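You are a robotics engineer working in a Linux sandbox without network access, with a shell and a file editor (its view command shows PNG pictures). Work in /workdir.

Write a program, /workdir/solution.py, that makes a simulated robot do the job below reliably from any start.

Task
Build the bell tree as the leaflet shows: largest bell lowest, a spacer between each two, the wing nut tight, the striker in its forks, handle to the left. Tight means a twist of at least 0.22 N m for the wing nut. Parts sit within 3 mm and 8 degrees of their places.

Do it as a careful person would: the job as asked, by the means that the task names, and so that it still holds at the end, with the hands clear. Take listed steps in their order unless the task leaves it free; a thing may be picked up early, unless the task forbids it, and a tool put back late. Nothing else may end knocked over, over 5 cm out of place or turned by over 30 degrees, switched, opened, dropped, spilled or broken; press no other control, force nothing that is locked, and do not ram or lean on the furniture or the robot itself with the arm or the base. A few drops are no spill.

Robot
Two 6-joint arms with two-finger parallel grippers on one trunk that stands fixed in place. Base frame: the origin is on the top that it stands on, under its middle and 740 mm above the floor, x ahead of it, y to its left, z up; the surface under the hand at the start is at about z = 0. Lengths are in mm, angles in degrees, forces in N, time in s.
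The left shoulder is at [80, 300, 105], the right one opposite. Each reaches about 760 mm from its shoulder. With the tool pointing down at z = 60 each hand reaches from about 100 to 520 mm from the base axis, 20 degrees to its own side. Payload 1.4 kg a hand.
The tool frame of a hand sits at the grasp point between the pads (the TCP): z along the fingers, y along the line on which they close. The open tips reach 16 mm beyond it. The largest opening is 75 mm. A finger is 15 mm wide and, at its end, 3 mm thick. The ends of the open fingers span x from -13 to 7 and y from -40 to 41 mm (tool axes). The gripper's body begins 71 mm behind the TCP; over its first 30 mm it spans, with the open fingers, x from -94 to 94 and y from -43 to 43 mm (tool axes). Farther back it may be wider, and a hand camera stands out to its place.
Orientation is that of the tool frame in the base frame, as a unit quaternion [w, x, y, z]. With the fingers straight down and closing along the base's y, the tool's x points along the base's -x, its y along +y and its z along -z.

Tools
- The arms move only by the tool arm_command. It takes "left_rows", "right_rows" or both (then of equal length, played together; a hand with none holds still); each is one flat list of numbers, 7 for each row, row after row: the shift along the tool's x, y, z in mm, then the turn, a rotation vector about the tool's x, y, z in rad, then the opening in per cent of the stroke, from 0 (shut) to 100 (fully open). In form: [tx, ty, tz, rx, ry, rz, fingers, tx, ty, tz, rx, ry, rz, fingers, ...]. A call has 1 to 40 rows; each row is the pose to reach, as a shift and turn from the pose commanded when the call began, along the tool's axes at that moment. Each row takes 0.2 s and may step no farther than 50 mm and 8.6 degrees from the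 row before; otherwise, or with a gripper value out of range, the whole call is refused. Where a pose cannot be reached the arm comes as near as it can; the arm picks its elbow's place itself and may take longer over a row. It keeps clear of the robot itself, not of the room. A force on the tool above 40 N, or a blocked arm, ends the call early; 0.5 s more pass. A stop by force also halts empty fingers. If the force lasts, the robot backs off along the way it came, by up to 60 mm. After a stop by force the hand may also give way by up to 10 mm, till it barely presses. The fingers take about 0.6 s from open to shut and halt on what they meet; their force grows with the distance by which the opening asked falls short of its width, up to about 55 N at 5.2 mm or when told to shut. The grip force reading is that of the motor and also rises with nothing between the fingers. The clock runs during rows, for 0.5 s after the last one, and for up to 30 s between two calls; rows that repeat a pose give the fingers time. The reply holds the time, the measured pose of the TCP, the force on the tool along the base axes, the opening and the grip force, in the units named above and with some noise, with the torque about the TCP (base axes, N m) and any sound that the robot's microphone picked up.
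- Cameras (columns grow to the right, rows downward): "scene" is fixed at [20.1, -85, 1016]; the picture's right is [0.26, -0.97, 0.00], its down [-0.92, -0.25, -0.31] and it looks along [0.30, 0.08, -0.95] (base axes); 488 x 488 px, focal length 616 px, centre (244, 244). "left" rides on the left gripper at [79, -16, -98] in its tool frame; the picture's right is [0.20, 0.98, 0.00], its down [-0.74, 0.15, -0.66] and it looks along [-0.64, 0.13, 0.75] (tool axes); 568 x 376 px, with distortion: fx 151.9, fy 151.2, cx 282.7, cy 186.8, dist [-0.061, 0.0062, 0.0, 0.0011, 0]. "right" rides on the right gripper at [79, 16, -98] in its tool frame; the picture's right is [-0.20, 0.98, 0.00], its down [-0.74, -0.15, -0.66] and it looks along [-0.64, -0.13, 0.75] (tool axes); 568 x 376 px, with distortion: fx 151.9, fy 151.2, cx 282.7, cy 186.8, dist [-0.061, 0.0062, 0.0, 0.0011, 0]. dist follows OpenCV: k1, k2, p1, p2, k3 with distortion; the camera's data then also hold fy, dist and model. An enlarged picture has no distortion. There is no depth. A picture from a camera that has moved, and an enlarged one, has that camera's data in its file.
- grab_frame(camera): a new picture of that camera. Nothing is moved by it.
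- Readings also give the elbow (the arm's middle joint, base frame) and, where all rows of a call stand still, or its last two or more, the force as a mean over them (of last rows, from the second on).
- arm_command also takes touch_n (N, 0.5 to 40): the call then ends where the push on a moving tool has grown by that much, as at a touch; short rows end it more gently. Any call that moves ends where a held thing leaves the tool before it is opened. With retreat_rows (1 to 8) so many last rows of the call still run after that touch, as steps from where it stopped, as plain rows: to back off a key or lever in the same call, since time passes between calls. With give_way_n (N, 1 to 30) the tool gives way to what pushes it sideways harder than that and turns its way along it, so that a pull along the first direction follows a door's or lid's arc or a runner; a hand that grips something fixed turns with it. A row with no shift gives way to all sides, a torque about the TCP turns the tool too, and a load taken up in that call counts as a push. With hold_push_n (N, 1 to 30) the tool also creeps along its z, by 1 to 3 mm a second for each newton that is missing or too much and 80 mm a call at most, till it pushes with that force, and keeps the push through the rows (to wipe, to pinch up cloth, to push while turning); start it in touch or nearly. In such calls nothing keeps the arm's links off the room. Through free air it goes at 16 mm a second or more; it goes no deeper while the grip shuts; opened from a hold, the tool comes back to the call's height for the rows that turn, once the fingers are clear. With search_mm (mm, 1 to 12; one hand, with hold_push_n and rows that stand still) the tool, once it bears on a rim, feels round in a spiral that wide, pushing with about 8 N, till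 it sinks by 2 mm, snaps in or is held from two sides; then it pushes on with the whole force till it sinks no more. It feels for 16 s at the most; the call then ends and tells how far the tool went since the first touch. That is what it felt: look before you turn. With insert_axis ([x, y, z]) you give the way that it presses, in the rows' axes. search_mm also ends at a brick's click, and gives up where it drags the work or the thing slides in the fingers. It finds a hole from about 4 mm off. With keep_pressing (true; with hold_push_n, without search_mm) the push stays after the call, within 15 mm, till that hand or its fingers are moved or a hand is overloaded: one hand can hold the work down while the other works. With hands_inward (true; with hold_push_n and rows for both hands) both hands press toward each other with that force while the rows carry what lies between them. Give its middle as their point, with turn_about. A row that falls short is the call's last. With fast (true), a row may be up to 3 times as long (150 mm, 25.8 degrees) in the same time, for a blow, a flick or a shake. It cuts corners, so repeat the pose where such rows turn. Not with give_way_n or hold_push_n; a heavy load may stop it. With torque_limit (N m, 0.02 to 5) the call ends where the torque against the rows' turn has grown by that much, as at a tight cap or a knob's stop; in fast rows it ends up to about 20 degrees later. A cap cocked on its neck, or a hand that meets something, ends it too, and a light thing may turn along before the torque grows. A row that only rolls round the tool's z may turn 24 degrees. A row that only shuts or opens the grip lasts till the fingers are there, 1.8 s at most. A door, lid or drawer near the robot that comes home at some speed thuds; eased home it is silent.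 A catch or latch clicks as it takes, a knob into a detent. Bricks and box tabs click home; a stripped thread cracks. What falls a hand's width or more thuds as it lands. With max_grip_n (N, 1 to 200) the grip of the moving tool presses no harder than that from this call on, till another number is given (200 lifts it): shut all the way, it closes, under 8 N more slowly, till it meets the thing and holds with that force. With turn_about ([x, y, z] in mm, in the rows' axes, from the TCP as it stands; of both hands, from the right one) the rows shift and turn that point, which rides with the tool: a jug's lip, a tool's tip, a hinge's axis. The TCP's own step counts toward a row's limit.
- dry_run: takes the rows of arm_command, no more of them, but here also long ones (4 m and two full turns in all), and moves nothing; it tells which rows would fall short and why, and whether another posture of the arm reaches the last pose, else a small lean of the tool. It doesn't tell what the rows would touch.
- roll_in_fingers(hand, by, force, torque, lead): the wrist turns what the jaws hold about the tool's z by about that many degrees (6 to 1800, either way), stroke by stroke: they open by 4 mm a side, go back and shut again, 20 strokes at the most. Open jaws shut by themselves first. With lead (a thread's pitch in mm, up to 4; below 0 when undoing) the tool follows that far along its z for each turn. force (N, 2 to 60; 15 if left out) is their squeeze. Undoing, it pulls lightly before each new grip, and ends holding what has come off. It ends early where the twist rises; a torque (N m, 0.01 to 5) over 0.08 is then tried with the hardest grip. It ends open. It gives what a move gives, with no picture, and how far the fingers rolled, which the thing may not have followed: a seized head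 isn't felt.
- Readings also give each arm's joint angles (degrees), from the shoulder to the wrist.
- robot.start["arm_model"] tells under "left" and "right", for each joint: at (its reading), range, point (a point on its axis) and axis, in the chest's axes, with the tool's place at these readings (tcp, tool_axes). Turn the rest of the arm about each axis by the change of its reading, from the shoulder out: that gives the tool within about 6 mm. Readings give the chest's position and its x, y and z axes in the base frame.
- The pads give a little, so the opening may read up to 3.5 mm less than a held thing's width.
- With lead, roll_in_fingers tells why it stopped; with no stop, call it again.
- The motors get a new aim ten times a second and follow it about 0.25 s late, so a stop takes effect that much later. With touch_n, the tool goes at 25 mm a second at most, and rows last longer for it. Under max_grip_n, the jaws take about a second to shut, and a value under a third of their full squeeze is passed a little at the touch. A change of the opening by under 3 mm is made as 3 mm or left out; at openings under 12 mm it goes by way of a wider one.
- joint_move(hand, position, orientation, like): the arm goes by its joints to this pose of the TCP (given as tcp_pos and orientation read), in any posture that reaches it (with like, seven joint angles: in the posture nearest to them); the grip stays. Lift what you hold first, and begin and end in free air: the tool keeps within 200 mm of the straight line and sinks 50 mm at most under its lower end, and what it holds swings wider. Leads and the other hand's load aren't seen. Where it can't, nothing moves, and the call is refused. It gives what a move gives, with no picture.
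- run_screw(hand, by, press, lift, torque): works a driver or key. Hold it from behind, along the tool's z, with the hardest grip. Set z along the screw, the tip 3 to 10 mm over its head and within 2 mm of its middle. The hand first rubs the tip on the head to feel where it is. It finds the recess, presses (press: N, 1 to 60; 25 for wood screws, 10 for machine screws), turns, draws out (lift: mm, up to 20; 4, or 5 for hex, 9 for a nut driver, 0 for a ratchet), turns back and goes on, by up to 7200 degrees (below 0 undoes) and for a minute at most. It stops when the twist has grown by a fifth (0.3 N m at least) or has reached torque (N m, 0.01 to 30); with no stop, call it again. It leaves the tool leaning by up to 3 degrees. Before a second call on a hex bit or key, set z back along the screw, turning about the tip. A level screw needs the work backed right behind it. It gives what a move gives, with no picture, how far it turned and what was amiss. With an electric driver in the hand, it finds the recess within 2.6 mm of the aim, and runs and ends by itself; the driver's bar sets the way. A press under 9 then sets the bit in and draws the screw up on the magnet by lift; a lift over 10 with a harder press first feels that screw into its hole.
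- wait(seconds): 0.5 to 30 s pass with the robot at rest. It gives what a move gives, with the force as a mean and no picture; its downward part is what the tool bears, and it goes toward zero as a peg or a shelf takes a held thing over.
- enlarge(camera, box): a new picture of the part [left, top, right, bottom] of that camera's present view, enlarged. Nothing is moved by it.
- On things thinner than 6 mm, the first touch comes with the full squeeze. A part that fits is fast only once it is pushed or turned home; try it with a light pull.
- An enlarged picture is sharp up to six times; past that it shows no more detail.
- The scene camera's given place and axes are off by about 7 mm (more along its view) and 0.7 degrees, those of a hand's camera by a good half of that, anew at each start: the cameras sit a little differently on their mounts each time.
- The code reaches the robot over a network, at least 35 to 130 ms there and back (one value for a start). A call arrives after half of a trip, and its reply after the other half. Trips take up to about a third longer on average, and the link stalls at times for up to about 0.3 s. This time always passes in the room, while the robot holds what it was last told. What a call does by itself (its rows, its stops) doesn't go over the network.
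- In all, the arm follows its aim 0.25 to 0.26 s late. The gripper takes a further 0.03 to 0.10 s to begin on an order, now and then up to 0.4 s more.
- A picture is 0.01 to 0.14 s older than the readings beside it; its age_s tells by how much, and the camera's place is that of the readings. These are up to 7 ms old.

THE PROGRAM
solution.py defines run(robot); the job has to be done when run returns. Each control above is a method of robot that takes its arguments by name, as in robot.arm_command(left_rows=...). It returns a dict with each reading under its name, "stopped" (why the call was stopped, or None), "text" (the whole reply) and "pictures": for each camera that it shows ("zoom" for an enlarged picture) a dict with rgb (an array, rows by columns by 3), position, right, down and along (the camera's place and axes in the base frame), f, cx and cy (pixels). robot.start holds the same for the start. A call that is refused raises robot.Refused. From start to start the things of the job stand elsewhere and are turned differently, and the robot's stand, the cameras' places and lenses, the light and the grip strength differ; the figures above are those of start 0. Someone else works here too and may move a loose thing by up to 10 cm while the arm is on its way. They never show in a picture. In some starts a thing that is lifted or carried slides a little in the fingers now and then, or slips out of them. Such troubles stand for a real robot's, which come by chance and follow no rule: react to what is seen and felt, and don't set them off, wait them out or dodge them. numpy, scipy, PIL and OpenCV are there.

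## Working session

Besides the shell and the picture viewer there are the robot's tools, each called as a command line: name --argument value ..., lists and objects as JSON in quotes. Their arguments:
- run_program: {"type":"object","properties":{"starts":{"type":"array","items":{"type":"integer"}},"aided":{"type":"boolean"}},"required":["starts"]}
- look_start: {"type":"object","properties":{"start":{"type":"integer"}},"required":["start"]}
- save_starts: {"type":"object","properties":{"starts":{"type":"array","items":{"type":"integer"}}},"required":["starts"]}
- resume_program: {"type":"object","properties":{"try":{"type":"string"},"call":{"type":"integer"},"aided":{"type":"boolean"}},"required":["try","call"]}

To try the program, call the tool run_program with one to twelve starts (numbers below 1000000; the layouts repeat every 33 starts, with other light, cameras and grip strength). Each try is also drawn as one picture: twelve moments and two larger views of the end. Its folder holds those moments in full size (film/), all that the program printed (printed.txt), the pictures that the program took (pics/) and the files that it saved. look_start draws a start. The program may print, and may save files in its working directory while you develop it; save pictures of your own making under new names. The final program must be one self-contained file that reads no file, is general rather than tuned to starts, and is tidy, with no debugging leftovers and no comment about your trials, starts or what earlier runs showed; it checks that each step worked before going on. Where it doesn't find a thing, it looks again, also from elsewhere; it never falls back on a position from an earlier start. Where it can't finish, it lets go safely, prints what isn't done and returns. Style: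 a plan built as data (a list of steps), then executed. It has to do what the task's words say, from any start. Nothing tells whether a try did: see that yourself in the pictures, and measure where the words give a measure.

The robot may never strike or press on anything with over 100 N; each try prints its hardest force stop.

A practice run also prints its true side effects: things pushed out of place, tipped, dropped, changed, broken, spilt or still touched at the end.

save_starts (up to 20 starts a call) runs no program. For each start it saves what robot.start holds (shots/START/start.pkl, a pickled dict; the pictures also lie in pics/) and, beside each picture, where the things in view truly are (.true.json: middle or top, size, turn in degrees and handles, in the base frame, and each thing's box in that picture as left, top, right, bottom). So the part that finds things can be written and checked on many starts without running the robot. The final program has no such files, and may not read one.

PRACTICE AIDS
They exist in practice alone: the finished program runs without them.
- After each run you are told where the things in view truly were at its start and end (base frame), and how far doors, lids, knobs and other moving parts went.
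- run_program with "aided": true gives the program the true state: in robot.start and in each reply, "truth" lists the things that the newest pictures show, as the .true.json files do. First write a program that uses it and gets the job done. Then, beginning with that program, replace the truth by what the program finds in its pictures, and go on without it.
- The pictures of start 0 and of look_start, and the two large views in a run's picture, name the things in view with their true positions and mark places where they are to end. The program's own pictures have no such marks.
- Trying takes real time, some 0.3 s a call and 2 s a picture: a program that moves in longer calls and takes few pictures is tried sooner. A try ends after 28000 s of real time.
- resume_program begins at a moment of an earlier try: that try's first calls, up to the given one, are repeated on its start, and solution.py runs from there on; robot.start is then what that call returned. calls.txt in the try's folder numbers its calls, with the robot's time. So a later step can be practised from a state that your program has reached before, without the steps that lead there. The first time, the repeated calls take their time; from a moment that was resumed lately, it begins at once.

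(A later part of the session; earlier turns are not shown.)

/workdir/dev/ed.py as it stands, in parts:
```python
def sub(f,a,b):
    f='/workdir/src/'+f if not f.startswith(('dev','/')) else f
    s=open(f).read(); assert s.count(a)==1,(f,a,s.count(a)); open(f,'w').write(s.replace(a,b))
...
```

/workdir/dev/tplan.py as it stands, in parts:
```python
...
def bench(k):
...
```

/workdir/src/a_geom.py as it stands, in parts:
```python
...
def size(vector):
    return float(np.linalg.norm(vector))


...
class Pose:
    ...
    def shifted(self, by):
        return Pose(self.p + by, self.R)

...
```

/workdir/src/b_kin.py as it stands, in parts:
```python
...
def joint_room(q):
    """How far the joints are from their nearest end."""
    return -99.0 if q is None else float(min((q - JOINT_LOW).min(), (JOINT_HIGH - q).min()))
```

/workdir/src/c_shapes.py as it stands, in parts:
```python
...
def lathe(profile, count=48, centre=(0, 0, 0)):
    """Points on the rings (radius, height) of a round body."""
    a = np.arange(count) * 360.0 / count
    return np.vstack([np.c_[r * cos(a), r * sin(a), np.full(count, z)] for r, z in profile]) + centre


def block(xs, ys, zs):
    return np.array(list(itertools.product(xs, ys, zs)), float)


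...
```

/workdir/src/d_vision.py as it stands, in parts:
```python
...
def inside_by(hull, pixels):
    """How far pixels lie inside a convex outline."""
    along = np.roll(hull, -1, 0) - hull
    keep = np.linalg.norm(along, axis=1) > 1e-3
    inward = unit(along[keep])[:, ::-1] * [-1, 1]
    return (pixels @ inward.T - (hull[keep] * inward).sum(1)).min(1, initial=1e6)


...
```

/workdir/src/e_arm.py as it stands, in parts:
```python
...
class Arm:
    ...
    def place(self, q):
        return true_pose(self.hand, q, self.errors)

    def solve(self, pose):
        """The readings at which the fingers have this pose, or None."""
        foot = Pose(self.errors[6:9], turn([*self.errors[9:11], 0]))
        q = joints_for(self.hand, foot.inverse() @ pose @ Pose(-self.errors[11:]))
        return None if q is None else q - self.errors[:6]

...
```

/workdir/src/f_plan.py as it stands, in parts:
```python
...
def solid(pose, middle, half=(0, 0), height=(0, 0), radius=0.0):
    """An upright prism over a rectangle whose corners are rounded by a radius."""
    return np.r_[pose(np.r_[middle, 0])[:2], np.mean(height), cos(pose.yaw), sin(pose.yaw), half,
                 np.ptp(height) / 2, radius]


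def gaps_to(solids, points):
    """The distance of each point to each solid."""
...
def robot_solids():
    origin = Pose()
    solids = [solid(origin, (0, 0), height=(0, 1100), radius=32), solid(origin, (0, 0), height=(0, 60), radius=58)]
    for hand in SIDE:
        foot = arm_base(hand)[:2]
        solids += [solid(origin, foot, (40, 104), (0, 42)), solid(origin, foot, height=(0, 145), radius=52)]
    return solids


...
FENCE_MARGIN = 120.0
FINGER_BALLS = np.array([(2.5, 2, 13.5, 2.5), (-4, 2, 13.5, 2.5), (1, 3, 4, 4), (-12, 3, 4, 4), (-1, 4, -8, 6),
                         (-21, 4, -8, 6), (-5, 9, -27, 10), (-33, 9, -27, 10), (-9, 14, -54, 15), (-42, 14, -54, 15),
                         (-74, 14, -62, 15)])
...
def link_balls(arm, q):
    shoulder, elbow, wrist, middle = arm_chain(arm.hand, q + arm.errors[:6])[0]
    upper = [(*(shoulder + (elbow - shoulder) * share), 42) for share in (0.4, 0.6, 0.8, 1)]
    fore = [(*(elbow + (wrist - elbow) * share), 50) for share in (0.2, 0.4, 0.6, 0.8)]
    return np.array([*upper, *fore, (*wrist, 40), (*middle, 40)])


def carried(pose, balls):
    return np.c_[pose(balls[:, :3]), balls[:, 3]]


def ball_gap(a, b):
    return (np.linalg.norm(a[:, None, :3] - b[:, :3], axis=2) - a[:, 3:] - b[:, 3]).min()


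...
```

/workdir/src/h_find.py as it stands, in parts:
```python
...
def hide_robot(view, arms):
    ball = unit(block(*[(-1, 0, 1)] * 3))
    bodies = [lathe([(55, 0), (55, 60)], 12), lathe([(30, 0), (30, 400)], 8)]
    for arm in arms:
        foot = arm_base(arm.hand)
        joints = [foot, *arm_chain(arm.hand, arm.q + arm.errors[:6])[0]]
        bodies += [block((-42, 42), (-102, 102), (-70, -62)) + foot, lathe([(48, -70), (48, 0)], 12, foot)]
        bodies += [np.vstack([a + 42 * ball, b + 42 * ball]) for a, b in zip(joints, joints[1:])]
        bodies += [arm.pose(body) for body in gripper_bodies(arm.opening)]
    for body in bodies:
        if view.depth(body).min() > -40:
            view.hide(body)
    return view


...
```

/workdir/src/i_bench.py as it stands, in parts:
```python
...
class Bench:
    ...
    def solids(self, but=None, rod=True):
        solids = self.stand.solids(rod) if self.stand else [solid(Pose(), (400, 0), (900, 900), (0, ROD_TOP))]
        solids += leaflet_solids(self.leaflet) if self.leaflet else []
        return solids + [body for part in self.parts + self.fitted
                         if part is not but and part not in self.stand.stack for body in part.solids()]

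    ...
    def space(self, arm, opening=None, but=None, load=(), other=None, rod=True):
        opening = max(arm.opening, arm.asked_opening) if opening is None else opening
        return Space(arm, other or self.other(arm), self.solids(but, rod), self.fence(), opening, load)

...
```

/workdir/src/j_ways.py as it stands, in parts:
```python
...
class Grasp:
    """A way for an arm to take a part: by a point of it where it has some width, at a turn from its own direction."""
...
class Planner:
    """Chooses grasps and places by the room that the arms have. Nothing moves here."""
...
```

```bash
cd /workdir && cat dev/hooks.py dev/watch.py dev/build.sh dev/res.sh dev/tplan.py dev/rec.py dev/lib.py dev/ed.py; cat dev/tplan.out | head -80
```

```text
class Proxy:
    def __init__(s,r): s._r=r; s.n=0; s.t=0; s.start=r.start; s.Refused=r.Refused; s.truth={}
    def __getattr__(s,name):
        f=getattr(s._r,name)
        def g(**k):
            out=f(**k); s.n+=1; s.t=out.get('t',s.t) or s.t
            if out.get('stopped'): log('STOP',out['stopped'][:110])
            for l in out['text'].split('\n'):
                if any(w in l.lower() for w in ('sound','thud','crack','click','short','could not','cannot')) and not l.startswith('stopped'): log('TEXT',l[:330])
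            if out.get('truth'): s.truth=out['truth']
            return out
        return g
P=None; NPIC=[0]; DEPTH=[0]
LOG=open('log.txt','w',buffering=1)
def log(*a): print('%d %.0fs'%(P.n,P.t),' '*DEPTH[0]+' '.join(fmt(x) for x in a),file=LOG)
def fmt(x):
    if isinstance(x,Pose): return '<%s y%.0f t%.0f>'%(x.p,x.yaw,x.tilt)
    if isinstance(x,Part): return '%s%s'%(x,fmt(x.pose))
    if isinstance(x,Arm): return x.hand
    if isinstance(x,Fit): return 'fit%s %.2f/%d'%(fmt(x.pose),x.support,x.count)
    if isinstance(x,float): return '%.2f'%x
    if isinstance(x,(list,tuple)): return '['+' '.join(fmt(y) for y in x[:4])+('..' if len(x)>4 else '')+']'
    if isinstance(x,View): return 'view'
    return str(x)[:90]
def draw(view,pieces,pose,im=None):
    if im is None:
        im=view.rgb[:,:,::-1].copy(); im[view.hidden>0]=im[view.hidden>0]*0.8+[50,0,50]; im=im.clip(0,255).astype(np.uint8).copy()
    for piece,_,u,n in trace(view,pieces,pose):
        off,st=edge_offsets(view,piece.edge,u,n,2)
        for a,o,t in zip(u,off,st): cv2.circle(im,tuple(int(round(v)) for v in a),1,(0,255,0) if t>.03 and abs(o)<1.2 else (0,0,255),-1)
    return im
FITS=[]
_fit_outline=fit_outline
def fit_outline(views,pieces,*a,**k):
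    f=_fit_outline(views,pieces,*a,**k)
    if not hasattr(views[0],'coarse'): FITS.append((views,pieces,f))
    return f
_shrunk=View.shrunk
def shrunk(s,f):
    v=_shrunk(s,f); v.coarse=True; return v
View.shrunk=shrunk
def flush(tag):
    by={}
    for views,pieces,f in FITS:
        for v in views:
            v=getattr(v,'parent',v); key=(id(v),pieces[0].edge,len(pieces[0].points)//50)
            if key not in by or f.support*min(f.count,25)+.5*(len(pieces)-len(by[key][1]))>=by[key][2].support*min(by[key][2].count,25)-.3: by[key]=(v,pieces,f)
    ims={}
    for (i,_,_),(v,pieces,f) in by.items():
        first=i not in ims; ims[i]=draw(v,pieces,f.pose,ims.get(i)); cv2.putText(ims[i],'%.2f/%d'%(f.support,f.count),(5,370-(0 if first else 16)),0,.5,(0,0,255))
    for im in ims.values(): NPIC[0]+=1; cv2.imwrite('d%04d_%03d_%s.jpg'%(P.n,NPIC[0],tag),im)
    out=['%.2f/%d'%(f.support,f.count) for v,p,f in by.values()]; FITS.clear(); return ' '.join(out)
def watch(owner,name,enter=False,args=True):
    f=getattr(owner,name,None) if owner else globals().get(name)
    if f is None: return
    def g(*a,**k):
        t=time.process_time(); shown=[x for x in a[1 if owner else 0:] if not isinstance(x,Bench)] if args else []
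        if enter: log('>',name,*shown)
        DEPTH[0]+=1
        try: r=f(*a,**k)
        except Trouble as e: DEPTH[0]-=1; log('TROUBLE in',name,e,flush(name)); raise
        DEPTH[0]-=1; dt=time.process_time()-t
        if not enter or r is not None or FITS: log(name,*([] if enter else shown),'->',r,flush(name),'cpu %.0f'%dt if dt>2 else '')
        return r
    if owner: setattr(owner,name,g)
    else: globals()[name]=g
exec(open('/workdir/dev/watch.py').read())
_run=run
def run(robot):
    global P
    P=Proxy(robot); t=time.process_time()
    try: _run(P)
    except SystemExit: pass
    finally: log('END cpu %.0f'%(time.process_time()-t))
for n in ('fit_stand','inspect','sight_held'): watch(Bench,n,args=False)
for n in ('calibrate','find_stand','scan'): watch(Bench,n,True)
watch(Bench,'sight_near',args=False)
watch(Arm,'find_fingertips'); watch(None,'guess_leaflet',args=False); watch(None,'guess_stand')
for n in ('take','put_down','drag','enter','find_again','recover','pull_tight'): watch(Job,n,True)
for n in ('confirm','follow_nut'): watch(Job,n)
watch(Bench,'sight_fitted',args=False); watch(Planner,'turning_way',args=False)
Grasp.__str__=lambda g:'%s lean %d turned %d at %s'%(g.arm.hand,g.lean,g.turned,g.point)
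_survey=Bench.survey
def survey(s,*a,**k):
    r=_survey(s,*a,**k); log('SURVEY',len(r),'missing',s.missing(),'stand',s.stand.pose)
    for i,v in enumerate(r): cv2.imwrite('d%04d_over%d.jpg'%(P.n,i),draw(v,[],Pose()))
    return r
Bench.survey=survey
def pv(v): return dict(rgb=v.rgb.astype(np.uint8),p=v.pose.p,R=v.pose.R,f=v.f,c=v.centre,hidden=v.hidden)
def pp(p): return (p.kind,p.width,p.pose.p,p.pose.R)
_recognise=recognise
def recognise(view,guesses,reach):
    r=_recognise(view,guesses,reach)
    pickle.dump(dict(view=pv(view),guesses=[pp(g) for g in guesses],reach=reach,out=r and pp(r)),open('rec%04d.pkl'%P.n,'wb')); return r
_refit=refit
def refit(view,part,slack,anchor):
    f=_refit(view,part,slack,anchor)
    if sys._getframe(1).f_code.co_name=='<genexpr>': return f
    log('refit',part.kind,'moved',f.pose(anchor)-part.pose(anchor),'turn',turn_of(f.pose.R@part.pose.R.T),'%.2f/%d'%(f.support,f.count))
    pickle.dump(dict(view=pv(view),part=pp(part),slack=slack,anchor=anchor),open('refit%04d.pkl'%P.n,'wb')); return f
_near=Bench.sight_near
def near(s,arm,points):
    r=_near(s,arm,points)
    if r and arm.part: log(' seat',rot_z(r.yaw-heading_of(arm.pose))@seat_at(r,arm))
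    return r
Bench.sight_near=near
_fit_near=fit_near
NEAR=[None]
def fit_near(views,stand):
    f=_fit_near(views,stand); NEAR[0]=dict(views=[pv(v) for v in views],stand=(stand.pose.p,stand.pose.R),stack=[(p.kind,p.width) for p in stand.stack],out=(f.pose.p,f.pose.R),name='near%04d.pkl'%P.n)
    pickle.dump(NEAR[0],open(NEAR[0]['name'],'wb')); return f
_fit_far=fit_far
def fit_far(view,stand,guesses,doubt):
    f=_fit_far(view,stand,guesses,doubt)
    pickle.dump(dict(view=pv(view),stack=[(p.kind,p.width) for p in stand.stack],guesses=[(g.p,g.R) for g in guesses],doubt=doubt,out=(f.pose.p,f.pose.R),support=f.support),open('far%04d.pkl'%P.n,'wb')); return f
_adjust=adjust
def adjust(sightings):
    r=_adjust(sightings); log('adjust',len(sightings),'misfit %.1f'%r[2],r[1]); return r
_move=Job.move
def move(s,arm,goal,**k):
    _move(s,arm,goal,**k); log('move z%.0f'%goal(TIP)[2],'off',rot_z(-heading_of(goal))@(arm.pose(TIP)-goal(TIP)),'%.1f deg'%size(turn_of(arm.pose.R@goal.R.T)),'op',arm.opening,*(['seat',s.bench.stand.pose.inverse()(arm.load().pose(arm.part.seat*Z))-ROD] if arm.part and not k.get('free',1) else []),'F',np.array(arm.reply[arm.hand+'_ft_force']))
Job.move=move
_swing=Job.swing
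def jswing(s,arm,centre,lean,end,step,**k):
    r=_swing(s,arm,centre,lean,end,step,**k)
    log('swing to %.0f at %.0f'%(end,heading_of(arm.pose)),r,'Mz',arm.twist(),'op',arm.opening,'F',np.array(arm.reply[arm.hand+'_ft_force']),'nut',s.nut.pose); return r
Job.swing=jswing
_twist=Arm.twist
def twist(s):
    if sys._getframe(1).f_code.co_name!='jswing': log('twist',_twist(s),'h %.1f'%heading_of(s.pose),'op',s.opening)
    return _twist(s)
Arm.twist=twist
_feel=Job.feel_tip
def feel_tip(s,arm,stand,heading,aside):
    n=P.n; r=_feel(s,arm,stand,heading,aside)
    log('FEEL',arm.part.kind,arm,'h%.0f lean %d'%(heading,arm.grasp.lean),aside,'->',rot_z(r[0].yaw-heading)@seat_at(r[0],arm),'calls',P.n-n); return r
Job.feel_tip=feel_tip
watch(Job,'wobble',args=False)
class Pk(pickle.Pickler):
    def persistent_id(s,o):
        if o is P: return 'P'
        if isinstance(o,type) and globals().get(o.__name__) is o: return o.__name__
class Un(pickle.Unpickler):
    def persistent_load(s,i): return globals()[i]
_carry=carry_out
def carry_out(job,step,troubles):
    if SKIP:
        if step.words!=SKIP[0]: return None
        SKIP.clear()
    log('STEP',step.words)
    with open('snap%04d.pkl'%P.n,'wb') as f: Pk(f).dump((step.words,P.n,job))
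    r=_carry(job,step,troubles)
    if r: log('GAVE UP',r)
    return r
SKIP=[]
_Job=Job
def new_job(robot):
    if 'scene' in robot.start.get('pictures',{}): return _Job(robot)
    path=open('/workdir/dev/resume.txt').read().strip()
    words,P.n,job=Un(open(path,'rb')).load(); SKIP.append(words)
    k=int(path.split('start')[1].split('/')[0])%33
    robot.start=pickle.load(open(f'/workdir/shots/{k}/start.pkl','rb'))
    fresh=_Job(robot)
    for old,new in ((job,fresh),(job.bench,fresh.bench),(job.planner,fresh.planner),*zip(job.bench.arms,fresh.bench.arms)):
        for key,v in vars(new).items(): vars(old).setdefault(key,v)
    return job
#!/bin/bash
# build.sh [final]: concatenate the sources into solution.py
cd /workdir
python3 - "$1" <<'P'
import glob,sys,re
s='\n\n\n'.join(open(f).read().strip('\n') for f in sorted(glob.glob('src/*.py')))+'\n'
if sys.argv[1]!='final':
    s=s.replace('= Job(robot)','= new_job(robot)')
    s+='\n\n# ==== development hooks\nimport sys, time, pickle, os\nnp.set_printoptions(precision=1, suppress=True, linewidth=200)\n'+open('dev/hooks.py').read().replace("exec(open('/workdir/dev/watch.py').read())",open('dev/watch.py').read())
if sys.argv[1]=='x': s+=open('dev/extra.py').read()
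open('solution.py','w').write(s); compile(s,'solution.py','exec'); print(s.count('\n'),'lines')
P
#!/bin/bash
# res.sh RUN_startK CALL
printf '/workdir/runs/%s/snap%04d.pkl' $1 $2 > /workdir/dev/resume.txt; ls $(cat /workdir/dev/resume.txt)
import sys; sys.path.insert(0,'/workdir/dev')
from rec import *
import time
class Rb:
    def __init__(s,k): s.start=pickle.load(open(f'/workdir/shots/{k}/start.pkl','rb'))
def bench(k):
    b=Bench(Rb(k))
    for a in b.arms: a.calibrated=True; a.q=a.solve(parking(a))
    for t in things(k):
        P=Pose(t['centre'][:2]+[0],rot_z(t['yaw']))
        if t['name']=='leaflet': b.leaflet=P@Pose([0,-96.5,0]); b.posts+=list(b.leaflet(block((-210, 210), [-20], [0]))); continue
        if 'stand' in t['name']: b.stand=Stand(P); b.posts+=list(P(STAND_MARKS[:4])); continue
        kind=t['name'].split()[-1]; p=Part(kind,P,int(t['size'][0]) if kind=='bell' else 0)
        p=p.resting(P.p,P.R@rot_x(90) if kind=='nut' and t['tilt']>45 else P.R); b.parts.append(p)
        b.posts += [p.pose(end) for end in (p.points.min(0), p.points.max(0))]
    return b
if __name__=='__main__':
  for k in map(int,sys.argv[1:]):
    b=bench(k); pl=Planner(b); out=[]; t0=time.process_time()
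    order=[x for w in BELL_WIDTHS for x in (('bell',w),('spacer',0))][:-1]+[('nut',0),('striker',0)]
    for kind,w in order:
        c=[p for p in b.parts if (p.kind,p.width)==(kind,w)]; s=kind[:3] if not w else str(w)
        if not c:
            if kind in('bell','spacer'): p=Part(kind,Pose(),w); b.stand.stack.append(p); b.fitted.append(p)
            out.append(s+'?'); continue
        known={}; g=None
        for p in c:
            m,g=pl.direct(p,known)
            if g: break
        if not g:
            p=c[0]; g,way=pl.detour(p,known)
            if g: s+='[%s%d>%d,%d]'%(g.arm.hand[0],g.lean,*way[1].pose.p[:2]); p.pose=way[1].pose
            elif kind=='bell':
                d=pl.drag_way(p)
                if d: s+='[drag%.0f]'%size(d[2]); p.pose=p.pose.shifted(d[2])
            m,g=pl.direct(p,known)
            if not g and kind=='bell':
                g,way=pl.detour(p,known)
                if g: s+='[%s%d>%d,%d]'%(g.arm.hand[0],g.lean,*way[1].pose.p[:2]); p.pose=way[1].pose; m,g=pl.direct(p,known)
        if g:
            w_=pl.way(g.arm,p,g.held(p),g.opening)[1]
            s+=':%s%d'%(g.arm.hand[0],g.lean)+(('d%d'%w_[1] if w_[1]>2 else '') if kind in('bell','spacer') else 'a%d'%(w_[0]-w_[1]) if kind=='nut' else 'x%dr%d'%(g.point[0],w_))
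        else: s+=':FAIL'
        b.parts.remove(p); b.fitted.append(p)
        if kind in('bell','spacer'): b.stand.stack.append(p)
        if kind=='nut':
            p.pose=b.stand.pose@Pose(ROD+Z*166); t=pl.turning_way(p); s+=' turn:%s%d/%d'%(t[0].hand[0],t[1],t[3]-t[2]) if t else ' turn:FAIL'
        out.append(s)
    print(k,' '.join(out),'%.0fs'%(time.process_time()-t0),flush=True)
from lib import *
def uv(d):
    v=View({'rgb':d['rgb'],'f':d['f'],'cx':d['c'][0]+.5,'cy':d['c'][1]+.5},Pose(d['p'],d['R'])); v.hidden=d['hidden']; return v
def up(t): return Part(t[0],Pose(t[2],t[3]),t[1])
def things(k):
    th={}
    for c in ('scene','left','right'):
        for t in json.load(open(f'/workdir/shots/{k%33}/pics/000_{c}.true.json'))['things']: th[(t['name'],tuple(t['centre']))]=t
    return list(th.values())
def recs(run,kind):
    for f in sorted(glob.glob(f'/workdir/runs/{run}_start*/rec*.pkl')):
        d=pickle.load(open(f,'rb'))
        if d['guesses'][0][0]!=kind: continue
        k=int(f.split('start')[1].split('/')[0]); g=[up(t) for t in d['guesses']]; m=g[0].pose(g[0].middle)
        t=min(things(k),key=lambda t:size(np.array(t['centre'][:2])-m[:2])+(0 if kind in t['name'] and 'stand' not in t['name'] else 30))
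        yield '%d/%s'%(k,f[-7:-4]),uv(d['view']),g,d['reach'],t,(kind in t['name'] and size(np.array(t['centre'][:2])-m[:2])<70)
import glob,sys,pickle,json
sys.path.insert(0,'/workdir/dev')
for _f in sorted(glob.glob('/workdir/src/*.py')): exec(compile(open(_f).read(),_f,'exec'))
from mont import mont
np.set_printoptions(precision=2,suppress=True,linewidth=170)
def draw(view,pieces,pose,s=2,im=None,col=(0,0,255),crop=False):
    if im is None:
        im=view.rgb[:,:,::-1].copy(); im[view.hidden>0]=im[view.hidden>0]*0.8+[50,0,50]
        im=cv2.resize(im.clip(0,255).astype(np.uint8),None,fx=s,fy=s,interpolation=cv2.INTER_CUBIC)
    allp=[]
    for piece,P,u,n in trace(view,pieces,pose):
        off,st=edge_offsets(view,piece.edge,u,n,2); allp.append(u)
        for a,o,t in zip(u,off,st): cv2.circle(im,tuple(int(v) for v in (a+.5)*s),1,(0,255,0) if t>.03 and abs(o)<1.2 else col,-1)
    if crop and allp:
        u=np.vstack(allp)*s; a=np.maximum(u.min(0)-20,0).astype(int); b=(u.max(0)+20).astype(int); im=im[a[1]:b[1],a[0]:b[0]]
    return im
def sub(f,a,b):
    f='/workdir/src/'+f if not f.startswith(('dev','/')) else f
    s=open(f).read(); assert s.count(a)==1,(f,a,s.count(a)); open(f,'w').write(s.replace(a,b))
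def cut(f,a,b,new):
    """replace from the start of a up to (not including) b; b=None: to the end"""
    f='/workdir/src/'+f if not f.startswith(('dev','/')) else f
    s=open(f).read(); assert s.count(a)==1,(f,a,s.count(a)); i=s.index(a); j=len(s) if b is None else s.index(b,i+1); open(f,'w').write(s[:i]+new+s[j:])
0 96:r35d39 spa:l35d26 88:l35d15 spa:l35d6 80:r35d3 spa:l30d3 72:l35d3 spa:l30d3 64:r35d3 spa:FAIL 56:r35d3 nut[l34>120,60]:r45a100 turn:r50/120 str:r35x-58r30 46s
1 96:r35d39 spa:l35d26 88:l35d15 spa:l35d6 80:r35d3 spa:l30d3 72:l30d3 spa:r30d3 64:r35d3 spa[l0>300,-90]:r30d3 56:r30d3 nut[l-32>330,-119]:l35a80 turn:r45/108 str:l35x0r30 47s
2 96:l35d39 spa:l35d26 88:l35d15 spa:l30d10 80:r35d3 spa:l30d3 72:l35d3 spa:r40d26 64:r35d3 spa:l30d3 56:l30d3 nut[l0>390,300]:l40a80 turn:l50/112 str[l5>150,-30]:l35x-76r30 34s
3 96:r35d39 spa:r35d26 88:r35d15 spa:r35d6 80:r35d3 spa[r-15>180,0]:r30d3 72:r30d3 spa? 64:r50d10 spa? 56:r30d3 nut:r45a100 turn:r45/112 str:r20x62r30 25s
4 96:r35d39 spa:r35d26 88:r35d15 spa:r35d6 80:r35d3 spa:r30d3 72:r30d3 spa:r30d3 64:r55d10 spa? 56:r50d3 nut[l42>240,-29]:r45a100 turn:r45/112 str[r35>450,-420]:r5x62r0 28s
5 96[r50>360,-390]:r35d39 spa:r35d26 88:r35d15 spa:r35d6 80:r35d3 spa:r30d3 72:r30d3 spa:r30d3 64[drag80]:r50d10 spa:r30d3 56:r45d3 nut:r45a100 turn:r50/120 str:r35x-76r30 31s
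6 96:r35d39 spa:l35d26 88:l35d15 spa:l35d6 80:r35d3 spa:r35d3 72:l30d3 spa:l30d3 64:r30d3 spa:l30d3 56:r30d3 nut:l45a100 turn:l50/120 str:r5x-58r30 32s
7 96:r35d39 spa:r35d26 88:r35d15 spa:r25d15 80:r35d3 spa? 72:r35d3 spa? 64:r50d10 spa? 56:r30d3 nut:r35a80 turn:r45/112 str[r5>390,-360]:r20x15r30 29s
8 96:r35d39 spa:r35d26 88:r35d15 spa:r35d6 80:r35d3 spa:r30d3 72:r35d3 spa:l45d26 64:r50d10 spa? 56:r30d3 nut:r45a100 turn:r45/112 str[r5>390,-330]:r20x15r30 30s
9 96:r35d39 spa:l35d26 88:l35d15 spa:l35d6 80:r35d3 spa:l30d3 72:l35d3 spa:r45d26 64:r35d3 spa:l30d3 56:r35d3 nut:l45a100 turn:l50/120 str:l35x-76r-30 33s
10 96:r35d39 spa:r35d26 88:r35d15 spa:r30d10 80:r35d3 spa:r30d3 72:r35d3 spa:r30d3 64:r50d10 spa? 56:r35d3 nut:r40a80 turn:r50/104 str:r5x62r0 36s
11 96:r35d39 spa:l35d26 88:l35d15 spa:l35d6 80:r30d3 spa:l30d3 72:l30d3 spa:l30d3 64:r30d3 spa:l30d3 56:r30d3 nut:l45a100 turn:l50/120 str:r35x-76r30 42s
12 96:r35d39 spa:l35d26 88:l35d15 spa:l35d6 80:r35d3 spa:l30d3 72:l35d3 spa:l30d3 64:r30d3 spa[l-30>120,60]:l30d3 56:r30d3 nut:l45a100 turn:l50/120 str:r-25x15r30 47s
13 96:r35d39 spa:l35d26 88:l35d15 spa:l35d6 80:r35d3 spa:l30d3 72:l30d3 spa:l30d3 64:r35d3 spa:FAIL 56:r35d3 nut[l0>360,180]:l45a100 turn:l50/120 str:r5x62r30 39s
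14 96:r35d39 spa:r35d26 88:r35d15 spa:r35d6 80:r35d3 spa:r30d3 72:r35d3 spa:r35d3 64:r50d10 spa:r30d3 56:r30d3 nut:r35a80 turn:r50/120 str:r20x62r30 31s
15 96:r35d39 spa:r35d26 88:r35d15 spa:r35d6 80:r35d3 spa:r30d3 72:r30d3 spa:r30d3 64:r35d3 spa:r30d3 56:r30d3 nut[l15>239,-29]:r30a60 turn:r45/112 str:r5x62r30 35s
16 96:r35d39 spa:l35d26 88:l35d15 spa:l35d6 80:r35d3 spa:l30d3 72:l35d3 spa:r45d26 64:r35d3 spa[l-15>210,0]:l30d3 56:r35d3 nut:l45a100 turn:l50/120 str:r35x62r30 32s
17 96:r35d39 spa:l35d26 88:l35d15 spa:l35d6 80:r35d3 spa:l30d3 72:l30d3 spa:l25d3 64:r30d3 spa:l30d3 56:r30d3 nut:r45a100 turn:l50/120 str:r20x62r30 38s
18 96:r35d39 spa:r35d26 88:r35d15 spa:r25d15 80:r35d3 spa:r30d3 72:r35d3 spa:r35d3 64:r35d3 spa:r30d3 56:r30d3 nut:l45a60 turn:r45/112 str:r20x-76r30 33s
19 96:l35d39 spa:l15d39 88:l35d15 spa:l35d6 80:l35d3 spa:l30d3 72:l35d3 spa:r45d26 64:r50d10 spa:l30d3 56:l35d3 nut:l35a60 turn:l45/104 str[l5>150,-30]:l35x-58r30 31s
20 96:l35d39 spa:l35d26 88:l35d15 spa:l35d6 80:l35d3 spa[l-15>330,420]:l30d3 72:l30d3 spa:FAIL 64:r40d10 spa? 56:l30d3 nut:l35a80 turn:l45/112 str[l5>180,0]:l5x62r0 31s
21 96:r35d39 spa:r35d26 88:r35d15 spa:r35d6 80:r35d3 spa:r30d3 72:r35d3 spa:r30d3 64:r50d10 spa[l45>179,0]:r30d3 56:r50d3 nut[l-32>269,-59]:r45a100 turn:r50/120 str[r5>360,-420]:r35x-58r30 38s
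22 96:r35d39 spa:l35d26 88:l35d15 spa:l35d6 80:r30d3 spa:l30d3 72:l35d3 spa:r35d3 64:r30d3 spa? 56:r30d3 nut:l45a100 turn:l50/120 str:r35x-76r30 32s
23 96:r35d39 spa:l35d26 88:l35d15 spa:l35d6 80:r35d3 spa:l30d3 72:l35d3 spa:l30d3 64:r35d3 spa[l-15>390,300]:l30d3 56:r35d3 nut:l45a100 turn:l50/120 str:r35x62r30 34s
24 96:r35d39 spa:l35d26 88:l35d15 spa:l35d6 80:r30d3 spa:l30d3 72:l35d3 spa:l30d3 64:r30d3 spa:l30d3 56:r30d3 nut:l45a100 turn:l50/120 str:l35x-76r30 33s
25 96:r35d39 spa:l35d26 88:l35d15 spa:r35d6 80:r35d3 spa:l30d3 72:l35d3 spa[l0>150,30]:l30d3 64:r35d3 spa? 56:r35d3 nut[l-32>179,0]:l40a80 turn:r50/120 str:r35x-58r30 36s
26 96[r50>300,-420]:r35d39 spa:r35d26 88:r35d15 spa:r35d6 80[r50>330,-420]:r30d3 spa:r30d3 72:r30d3 spa:r30d3 64[drag80]:r50d10 spa:r25d3 56:r50d3 nut:r45a100 turn:r50/120 str:r35x0r30 32s
27 96:r35d39 spa:r35d26 88:r35d15 spa:r35d6 80[r50>180,30]:r30d3 spa:r25d3 72:r30d3 spa:r30d3 64:r50d10 spa:r30d3 56:r45d3 nut[r34>329,-119]:r45a100 turn:r45/112 str[r5>330,-150]:r-10x-58r30 30s
28 96:r35d39 spa:l35d26 88:l35d15 spa:l35d6 80:r35d3 spa:l30d3 72:l30d3 spa[l0>300,-60]:l30d3 64:r35d3 spa? 56:r30d3 nut:r40a80 turn:r45/100 str:r5x-58r0 41s
29 96:r35d39 spa:r35d26 88:r35d15 spa:r35d6 80:r35d3 spa:r30d3 72:r35d3 spa:r35d3 64:r50d10 spa:l40d3 56:r35d3 nut:r40a80 turn:r50/120 str[r5>390,-360]:r20x15r30 30s
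30 96:l35d39 spa:l35d26 88:l35d15 spa:l35d6 80:r35d3 spa:r35d3 72:l35d3 spa:l30d3 64:r35d3 spa:l35d3 56:r35d3 nut[l0>390,300]:l45a80 turn:r50/119 str:r35x-76r30 32s
31 96[r50>270,-480]:r35d39 spa:r35d26 88:r35d15 spa:r35d6 80[r50>480,-420]:r35d3 spa:r30d3 72:r30d3 spa:r30d3 64[drag80]:r50d10 spa:r30d3 56:r45d3 nut[r-32>329,-120]:r35a80 turn:r50/120 str:r5x62r30 33s
32 96:r35d39 spa:l35d26 88:l35d15 spa:l35d6 80:r35d3 spa:l35d3 72:r35d3 spa:l35d3 64:r30d3 spa:l35d3 56:r30d3 nut:l45a80 turn:l50/112 str:r20x-76r30 37s
```

```bash
cd /workdir && python3 - <<'P'
import sys; sys.path.insert(0,'dev')
from ed import *
sub('f_plan.py',"""        solids += [solid(origin, foot, (40, 104), (0, 42)), solid(origin, foot, height=(0, 145), radius=52)]""",
"""        solids += [solid(origin, foot, height=(0, 75), radius=37), solid(origin, foot, height=(68, 145), radius=55)]""")
sub('h_find.py',"""block((-42, 42), (-102, 102), (-70, -62)) + foot, lathe([(48, -70), (48, 0)], 12, foot)]""",
"""block((-38, 38), (-102, 102), (-105, -102)) + foot, lathe([(37, -105), (37, 0)], 12, foot)]""")
P
cat /tmp/t.py | head -40; (python3 dev/tplan.py 0 20 & python3 dev/tplan.py 13; wait)
```

```text
import sys; sys.path.insert(0,'/workdir/dev')
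from lib import *
def V(d):
    v=View(dict(rgb=d['rgb'],f=d['f'],cx=d['c'][0]+.5,cy=d['c'][1]+.5),Pose(d['p'],d['R'])); v.hidden=d['hidden']; return v
foot=arm_base("left")*[1,1,0]
for f in sorted(glob.glob('runs/037_start0/foot*.pkl')):
    d=pickle.load(open(f,'rb')); v=V(d); s=2
    im=cv2.resize((v.rgb[:,:,::-1]*1.7).clip(0,255).astype(np.uint8),None,fx=s,fy=s,interpolation=cv2.INTER_CUBIC)
    for pts,col in ((block((-40,40),(-104,104),(35,42))+foot,(0,0,255)),(lathe([(52,42),(52,145)],24,foot),(0,255,0)),(lathe([(9.5,0),(9.5,10)],24,(110,234,0)),(255,255,0))):
        cv2.polylines(im,[((v.outline(pts)+.5)*s).astype(np.int32)],True,col,1)
    cv2.imwrite('/tmp/'+f[-9:-4]+'.png',im[::-1,::-1]); print(v.pose.p)
0 96:r35d39 spa:l35d26 88:l35d15 spa:l35d6 80:r35d3 spa:l30d3 72:l35d3 spa:l30d3 64:r35d3 spa:r45d3 56:r35d3 nut[l34>120,90]:r45a100 turn:r50/120 str:r20x-76r-10 32s
13 96:r35d39 spa:l35d26 88:l35d15 spa:l35d6 80:r35d3 spa:l30d3 72:l30d3 spa:l30d3 64:r35d3 spa:FAIL 56:r35d3 nut[l0>360,180]:l45a100 turn:l50/120 str:r20x62r30 37s
20 96:l35d39 spa:l35d26 88:l35d15 spa:l35d6 80:l35d3 spa[l-30>180,90]:l30d3 72:l30d3 spa:FAIL 64:r40d10 spa? 56:l30d3 nut:l35a80 turn:l45/112 str[l5>180,0]:l5x62r0 31s
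```

```bash
cd /workdir && cat > /tmp/t2.py <<'P'
import sys; sys.path.insert(0,'/workdir/dev')
from tplan import *
def why(sp,pose):
    q=sp.arm.solve(pose)
    if joint_room(q)<5: return (-99,'joint',None if q is None else np.round(q))
    links, hand = link_balls(sp.arm, q), carried(sp.arm.place(q), sp.hand)
    balls = np.vstack([hand, links[1:]]); low=hand[2 * len(FINGER_BALLS):]; outer = np.vstack([hand, links[-2:]])
    g=gaps_to(sp.solids, balls[:, :3]) - balls[:, 3:]; i,j=np.unravel_index(g.argmin(),g.shape)
    return min((g.min(),'solid',(i,np.round(sp.solids[j,:3]))),(ball_gap(balls, sp.other),'other',None),(ball_gap(hand, links[:3]),'self',None),((low[:, 2] - low[:, 3]).min(),'floor',None),((inside_by(sp.fence, outer[:, :2]) + FENCE_MARGIN - outer[:, 3]).min(),'fence',None),key=lambda t:t[0])
for k,xy in ((13,(132,277)),(20,(108,362)),(0,(110,234))):
    b=bench(k); pl=Planner(b)
    part=min(b.parts,key=lambda p:size(p.pose.p[:2]-xy)); b.parts=[p for p in b.parts if p is part or p.kind in('nut','striker') or p.width in (56,64)]
    print(k,part.pose.p,[(str(p),np.round(p.pose.p[:2])) for p in b.parts],b.stand.pose.p)
    for arm in b.arms:
        sp=pl.space(arm,38,but=part)
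        for lean in (-60,-50,-40,-30,-15,0,15,30,45,55):
            r=[]
            for t in range(0,360,15):
                pose=Grasp(arm,4.5*Z,3,19,t,lean).pose(part)
                r.append((min((why(sp,pose.shifted(h*Z)) for h in (0,22,45)),key=lambda t:t[0]),t+part.pose.yaw))
            print(' ',arm.hand,lean,max(r,key=lambda t:t[0][0]))
P
python3 /tmp/t2.py
```

```text
13 [132. 277.  -0.] [('spacer', array([132., 277.])), ('64 mm bell', array([ 415., -271.])), ('56 mm bell', array([ 301., -131.])), ('striker', array([ 205., -186.])), ('nut', array([416., 168.]))] [305.  23.   0.]
  left -60 ((np.float64(-25.466685684432456), 'floor', None), 50.999999999999986)
  left -50 ((np.float64(-10.394939501967027), 'floor', None), 50.999999999999986)
  left -40 ((np.float64(4.061032868371312), 'solid', (np.int64(2), array([ 60., 300., 106.]))), 20.999999999999986)
  left -30 ((np.float64(1.8820833236437053), 'solid', (np.int64(4), array([ 60., 300., 106.]))), 35.999999999999986)
  left -15 ((np.float64(0.8531761413967232), 'solid', (np.int64(4), array([ 60., 300., 106.]))), 35.999999999999986)
  left 0 ((np.float64(-7.039269826215019), 'solid', (np.int64(43), array([ 60., 300., 106.]))), 20.999999999999986)
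  left 15 ((np.float64(-24.508684927123653), 'solid', (np.int64(45), array([ 60., 300., 106.]))), 5.999999999999986)
  left 30 ((np.float64(-40.279779499411255), 'solid', (np.int64(24), array([ 60., 300., 106.]))), 5.999999999999986)
  left 45 ((-99, 'joint', array([ -30.,  -12.,  150.,   81.,   65., -153.])), -114.00000000000001)
  left 55 ((-99, 'joint', array([ -36.,    1.,  147.,   83.,   66., -161.])), -114.00000000000001)
  right -60 ((-99, 'joint', array([  89.,   44.,  107.,  -30.,  110., -168.])), -114.00000000000001)
  right -50 ((np.float64(-61.29430688626044), 'solid', (np.int64(50), array([  0.,   0., 550.]))), 201.0)
  right -40 ((-99, 'joint', array([  88.,   41.,   94.,    7.,  104., -163.])), -114.00000000000001)
  right -30 ((-99, 'joint', array([  87.,   42.,   84.,   26.,  100., -161.])), -114.00000000000001)
  right -15 ((-99, 'joint', array([  86.,   53.,   57.,   56.,   95., -161.])), -114.00000000000001)
  right 0 ((-99, 'joint', None), -114.00000000000001)
  right 15 ((-99, 'joint', None), -114.00000000000001)
  right 30 ((-99, 'joint', None), -114.00000000000001)
  right 45 ((np.float64(-8.534212293008245), 'solid', (np.int64(10), array([ 60., 300., 106.]))), 125.99999999999999)
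  right 55 ((np.float64(-12.707161395372045), 'floor', None), 125.99999999999999)
20 [108. 362.  -0.] [('64 mm bell', array([ 481., -209.])), ('spacer', array([108., 362.])), ('56 mm bell', array([165., -62.])), ('striker', array([ 234., -128.])), ('nut', array([315., 317.]))] [335. 109.   0.]
  left -60 ((np.float64(-25.46668568443244), 'floor', None), -29.999999999999993)
  left -50 ((np.float64(-10.394939501967063), 'floor', None), -29.999999999999993)
  left -40 ((np.float64(-10.88000685631625), 'solid', (np.int64(43), array([ 60., 300., 106.]))), -14.999999999999993)
  left -30 ((np.float64(-11.752345729707216), 'solid', (np.int64(43), array([ 60., 300., 106.]))), -29.999999999999993)
  left -15 ((np.float64(-9.308853847191756), 'fence', None), 90.0)
  left 0 ((np.float64(-7.271870811478635), 'solid', (np.int64(43), array([ 60., 300., 106.]))), 90.0)
  left 15 ((np.float64(-24.252082959342523), 'solid', (np.int64(45), array([ 60., 300., 106.]))), 75.0)
  left 30 ((np.float64(-37.520740092853366), 'solid', (np.int64(24), array([ 60., 300., 106.]))), 75.0)
  left 45 ((-99, 'joint', array([ -90.,   -7.,  146.,   82.,   69., -158.])), -59.99999999999999)
  left 55 ((-99, 'joint', array([ -94.,    5.,  143.,   84.,   69., -164.])), -59.99999999999999)
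  right -60 ((-99, 'joint', array([ 77.,  64.,  65.,  -1.,  54., 155.])), -59.99999999999999)
  right -50 ((-99, 'joint', array([ 77.,  64.,  57.,  18.,  58., 149.])), -59.99999999999999)
  right -40 ((-99, 'joint', array([ 78.,  69.,  40.,  39.,  64., 145.])), -59.99999999999999)
  right -30 ((-99, 'joint', None), -59.99999999999999)
  right -15 ((-99, 'joint', None), -59.99999999999999)
  right 0 ((-99, 'joint', None), -59.99999999999999)
  right 15 ((-99, 'joint', None), -59.99999999999999)
  right 30 ((-99, 'joint', None), -59.99999999999999)
  right 45 ((-99, 'joint', None), -59.99999999999999)
  right 55 ((np.float64(-52.312775688663436), 'solid', (np.int64(29), array([ 60., 300., 106.]))), 90.0)
0 [110. 234.  -0.] [('64 mm bell', array([ 459., -291.])), ('spacer', array([110., 234.])), ('56 mm bell', array([ 299., -172.])), ('striker', array([ 160., -180.])), ('nut', array([186., 209.]))] [368.   7.   0.]
  left -60 ((np.float64(-25.46668568443245), 'floor', None), 9.999999999999986)
  left -50 ((np.float64(-10.394939501967112), 'floor', None), -20.000000000000014)
  left -40 ((np.float64(-0.4341536746167094), 'solid', (np.int64(34), array([186., 219.,   8.]))), -5.000000000000014)
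  left -30 ((np.float64(8.146388429328649), 'solid', (np.int64(18), array([186., 219.,   8.]))), -5.000000000000014)
  left -15 ((np.float64(3.6015234472830002), 'solid', (np.int64(43), array([ 60., 300., 106.]))), -5.000000000000014)
  left 0 ((np.float64(-6.5436809739237844), 'solid', (np.int64(25), array([ 60., 300., 106.]))), -5.000000000000014)
  left 15 ((np.float64(-19.985825743964547), 'solid', (np.int64(25), array([ 60., 300., 106.]))), -20.000000000000014)
  left 30 ((np.float64(-34.55539503955254), 'solid', (np.int64(41), array([ 60., 300., 106.]))), -35.000000000000014)
  left 45 ((-99, 'joint', array([  -6.,  -21.,  154.,   80.,   58., -141.])), -125.00000000000001)
  left 55 ((-99, 'joint', array([ -15.,   -6.,  153.,   81.,   58., -154.])), -125.00000000000001)
  right -60 ((np.float64(-69.112014277354), 'solid', (np.int64(50), array([  0.,   0., 550.]))), 190.0)
  right -50 ((np.float64(-15.0), 'solid', (np.int64(10), array([186., 219.,   8.]))), -35.000000000000014)
  right -40 ((np.float64(-14.392513942640782), 'solid', (np.int64(10), array([186., 219.,   8.]))), -35.000000000000014)
  right -30 ((np.float64(-13.31241176741836), 'solid', (np.int64(43), array([ 60., 300., 106.]))), -35.000000000000014)
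  right -15 ((np.float64(-30.35446859525652), 'solid', (np.int64(43), array([ 60., 300., 106.]))), -35.000000000000014)
  right 0 ((-99, 'joint', array([  87.,   60.,   39.,   81.,   90., -148.])), -125.00000000000001)
  right 15 ((-99, 'joint', None), -125.00000000000001)
  right 30 ((np.float64(-13.290883160433964), 'solid', (np.int64(34), array([ 60., 300., 106.]))), 130.0)
  right 45 ((np.float64(10.805660791146327), 'floor', None), 114.99999999999999)
  right 55 ((np.float64(-12.707161395371982), 'floor', None), 145.0)
```

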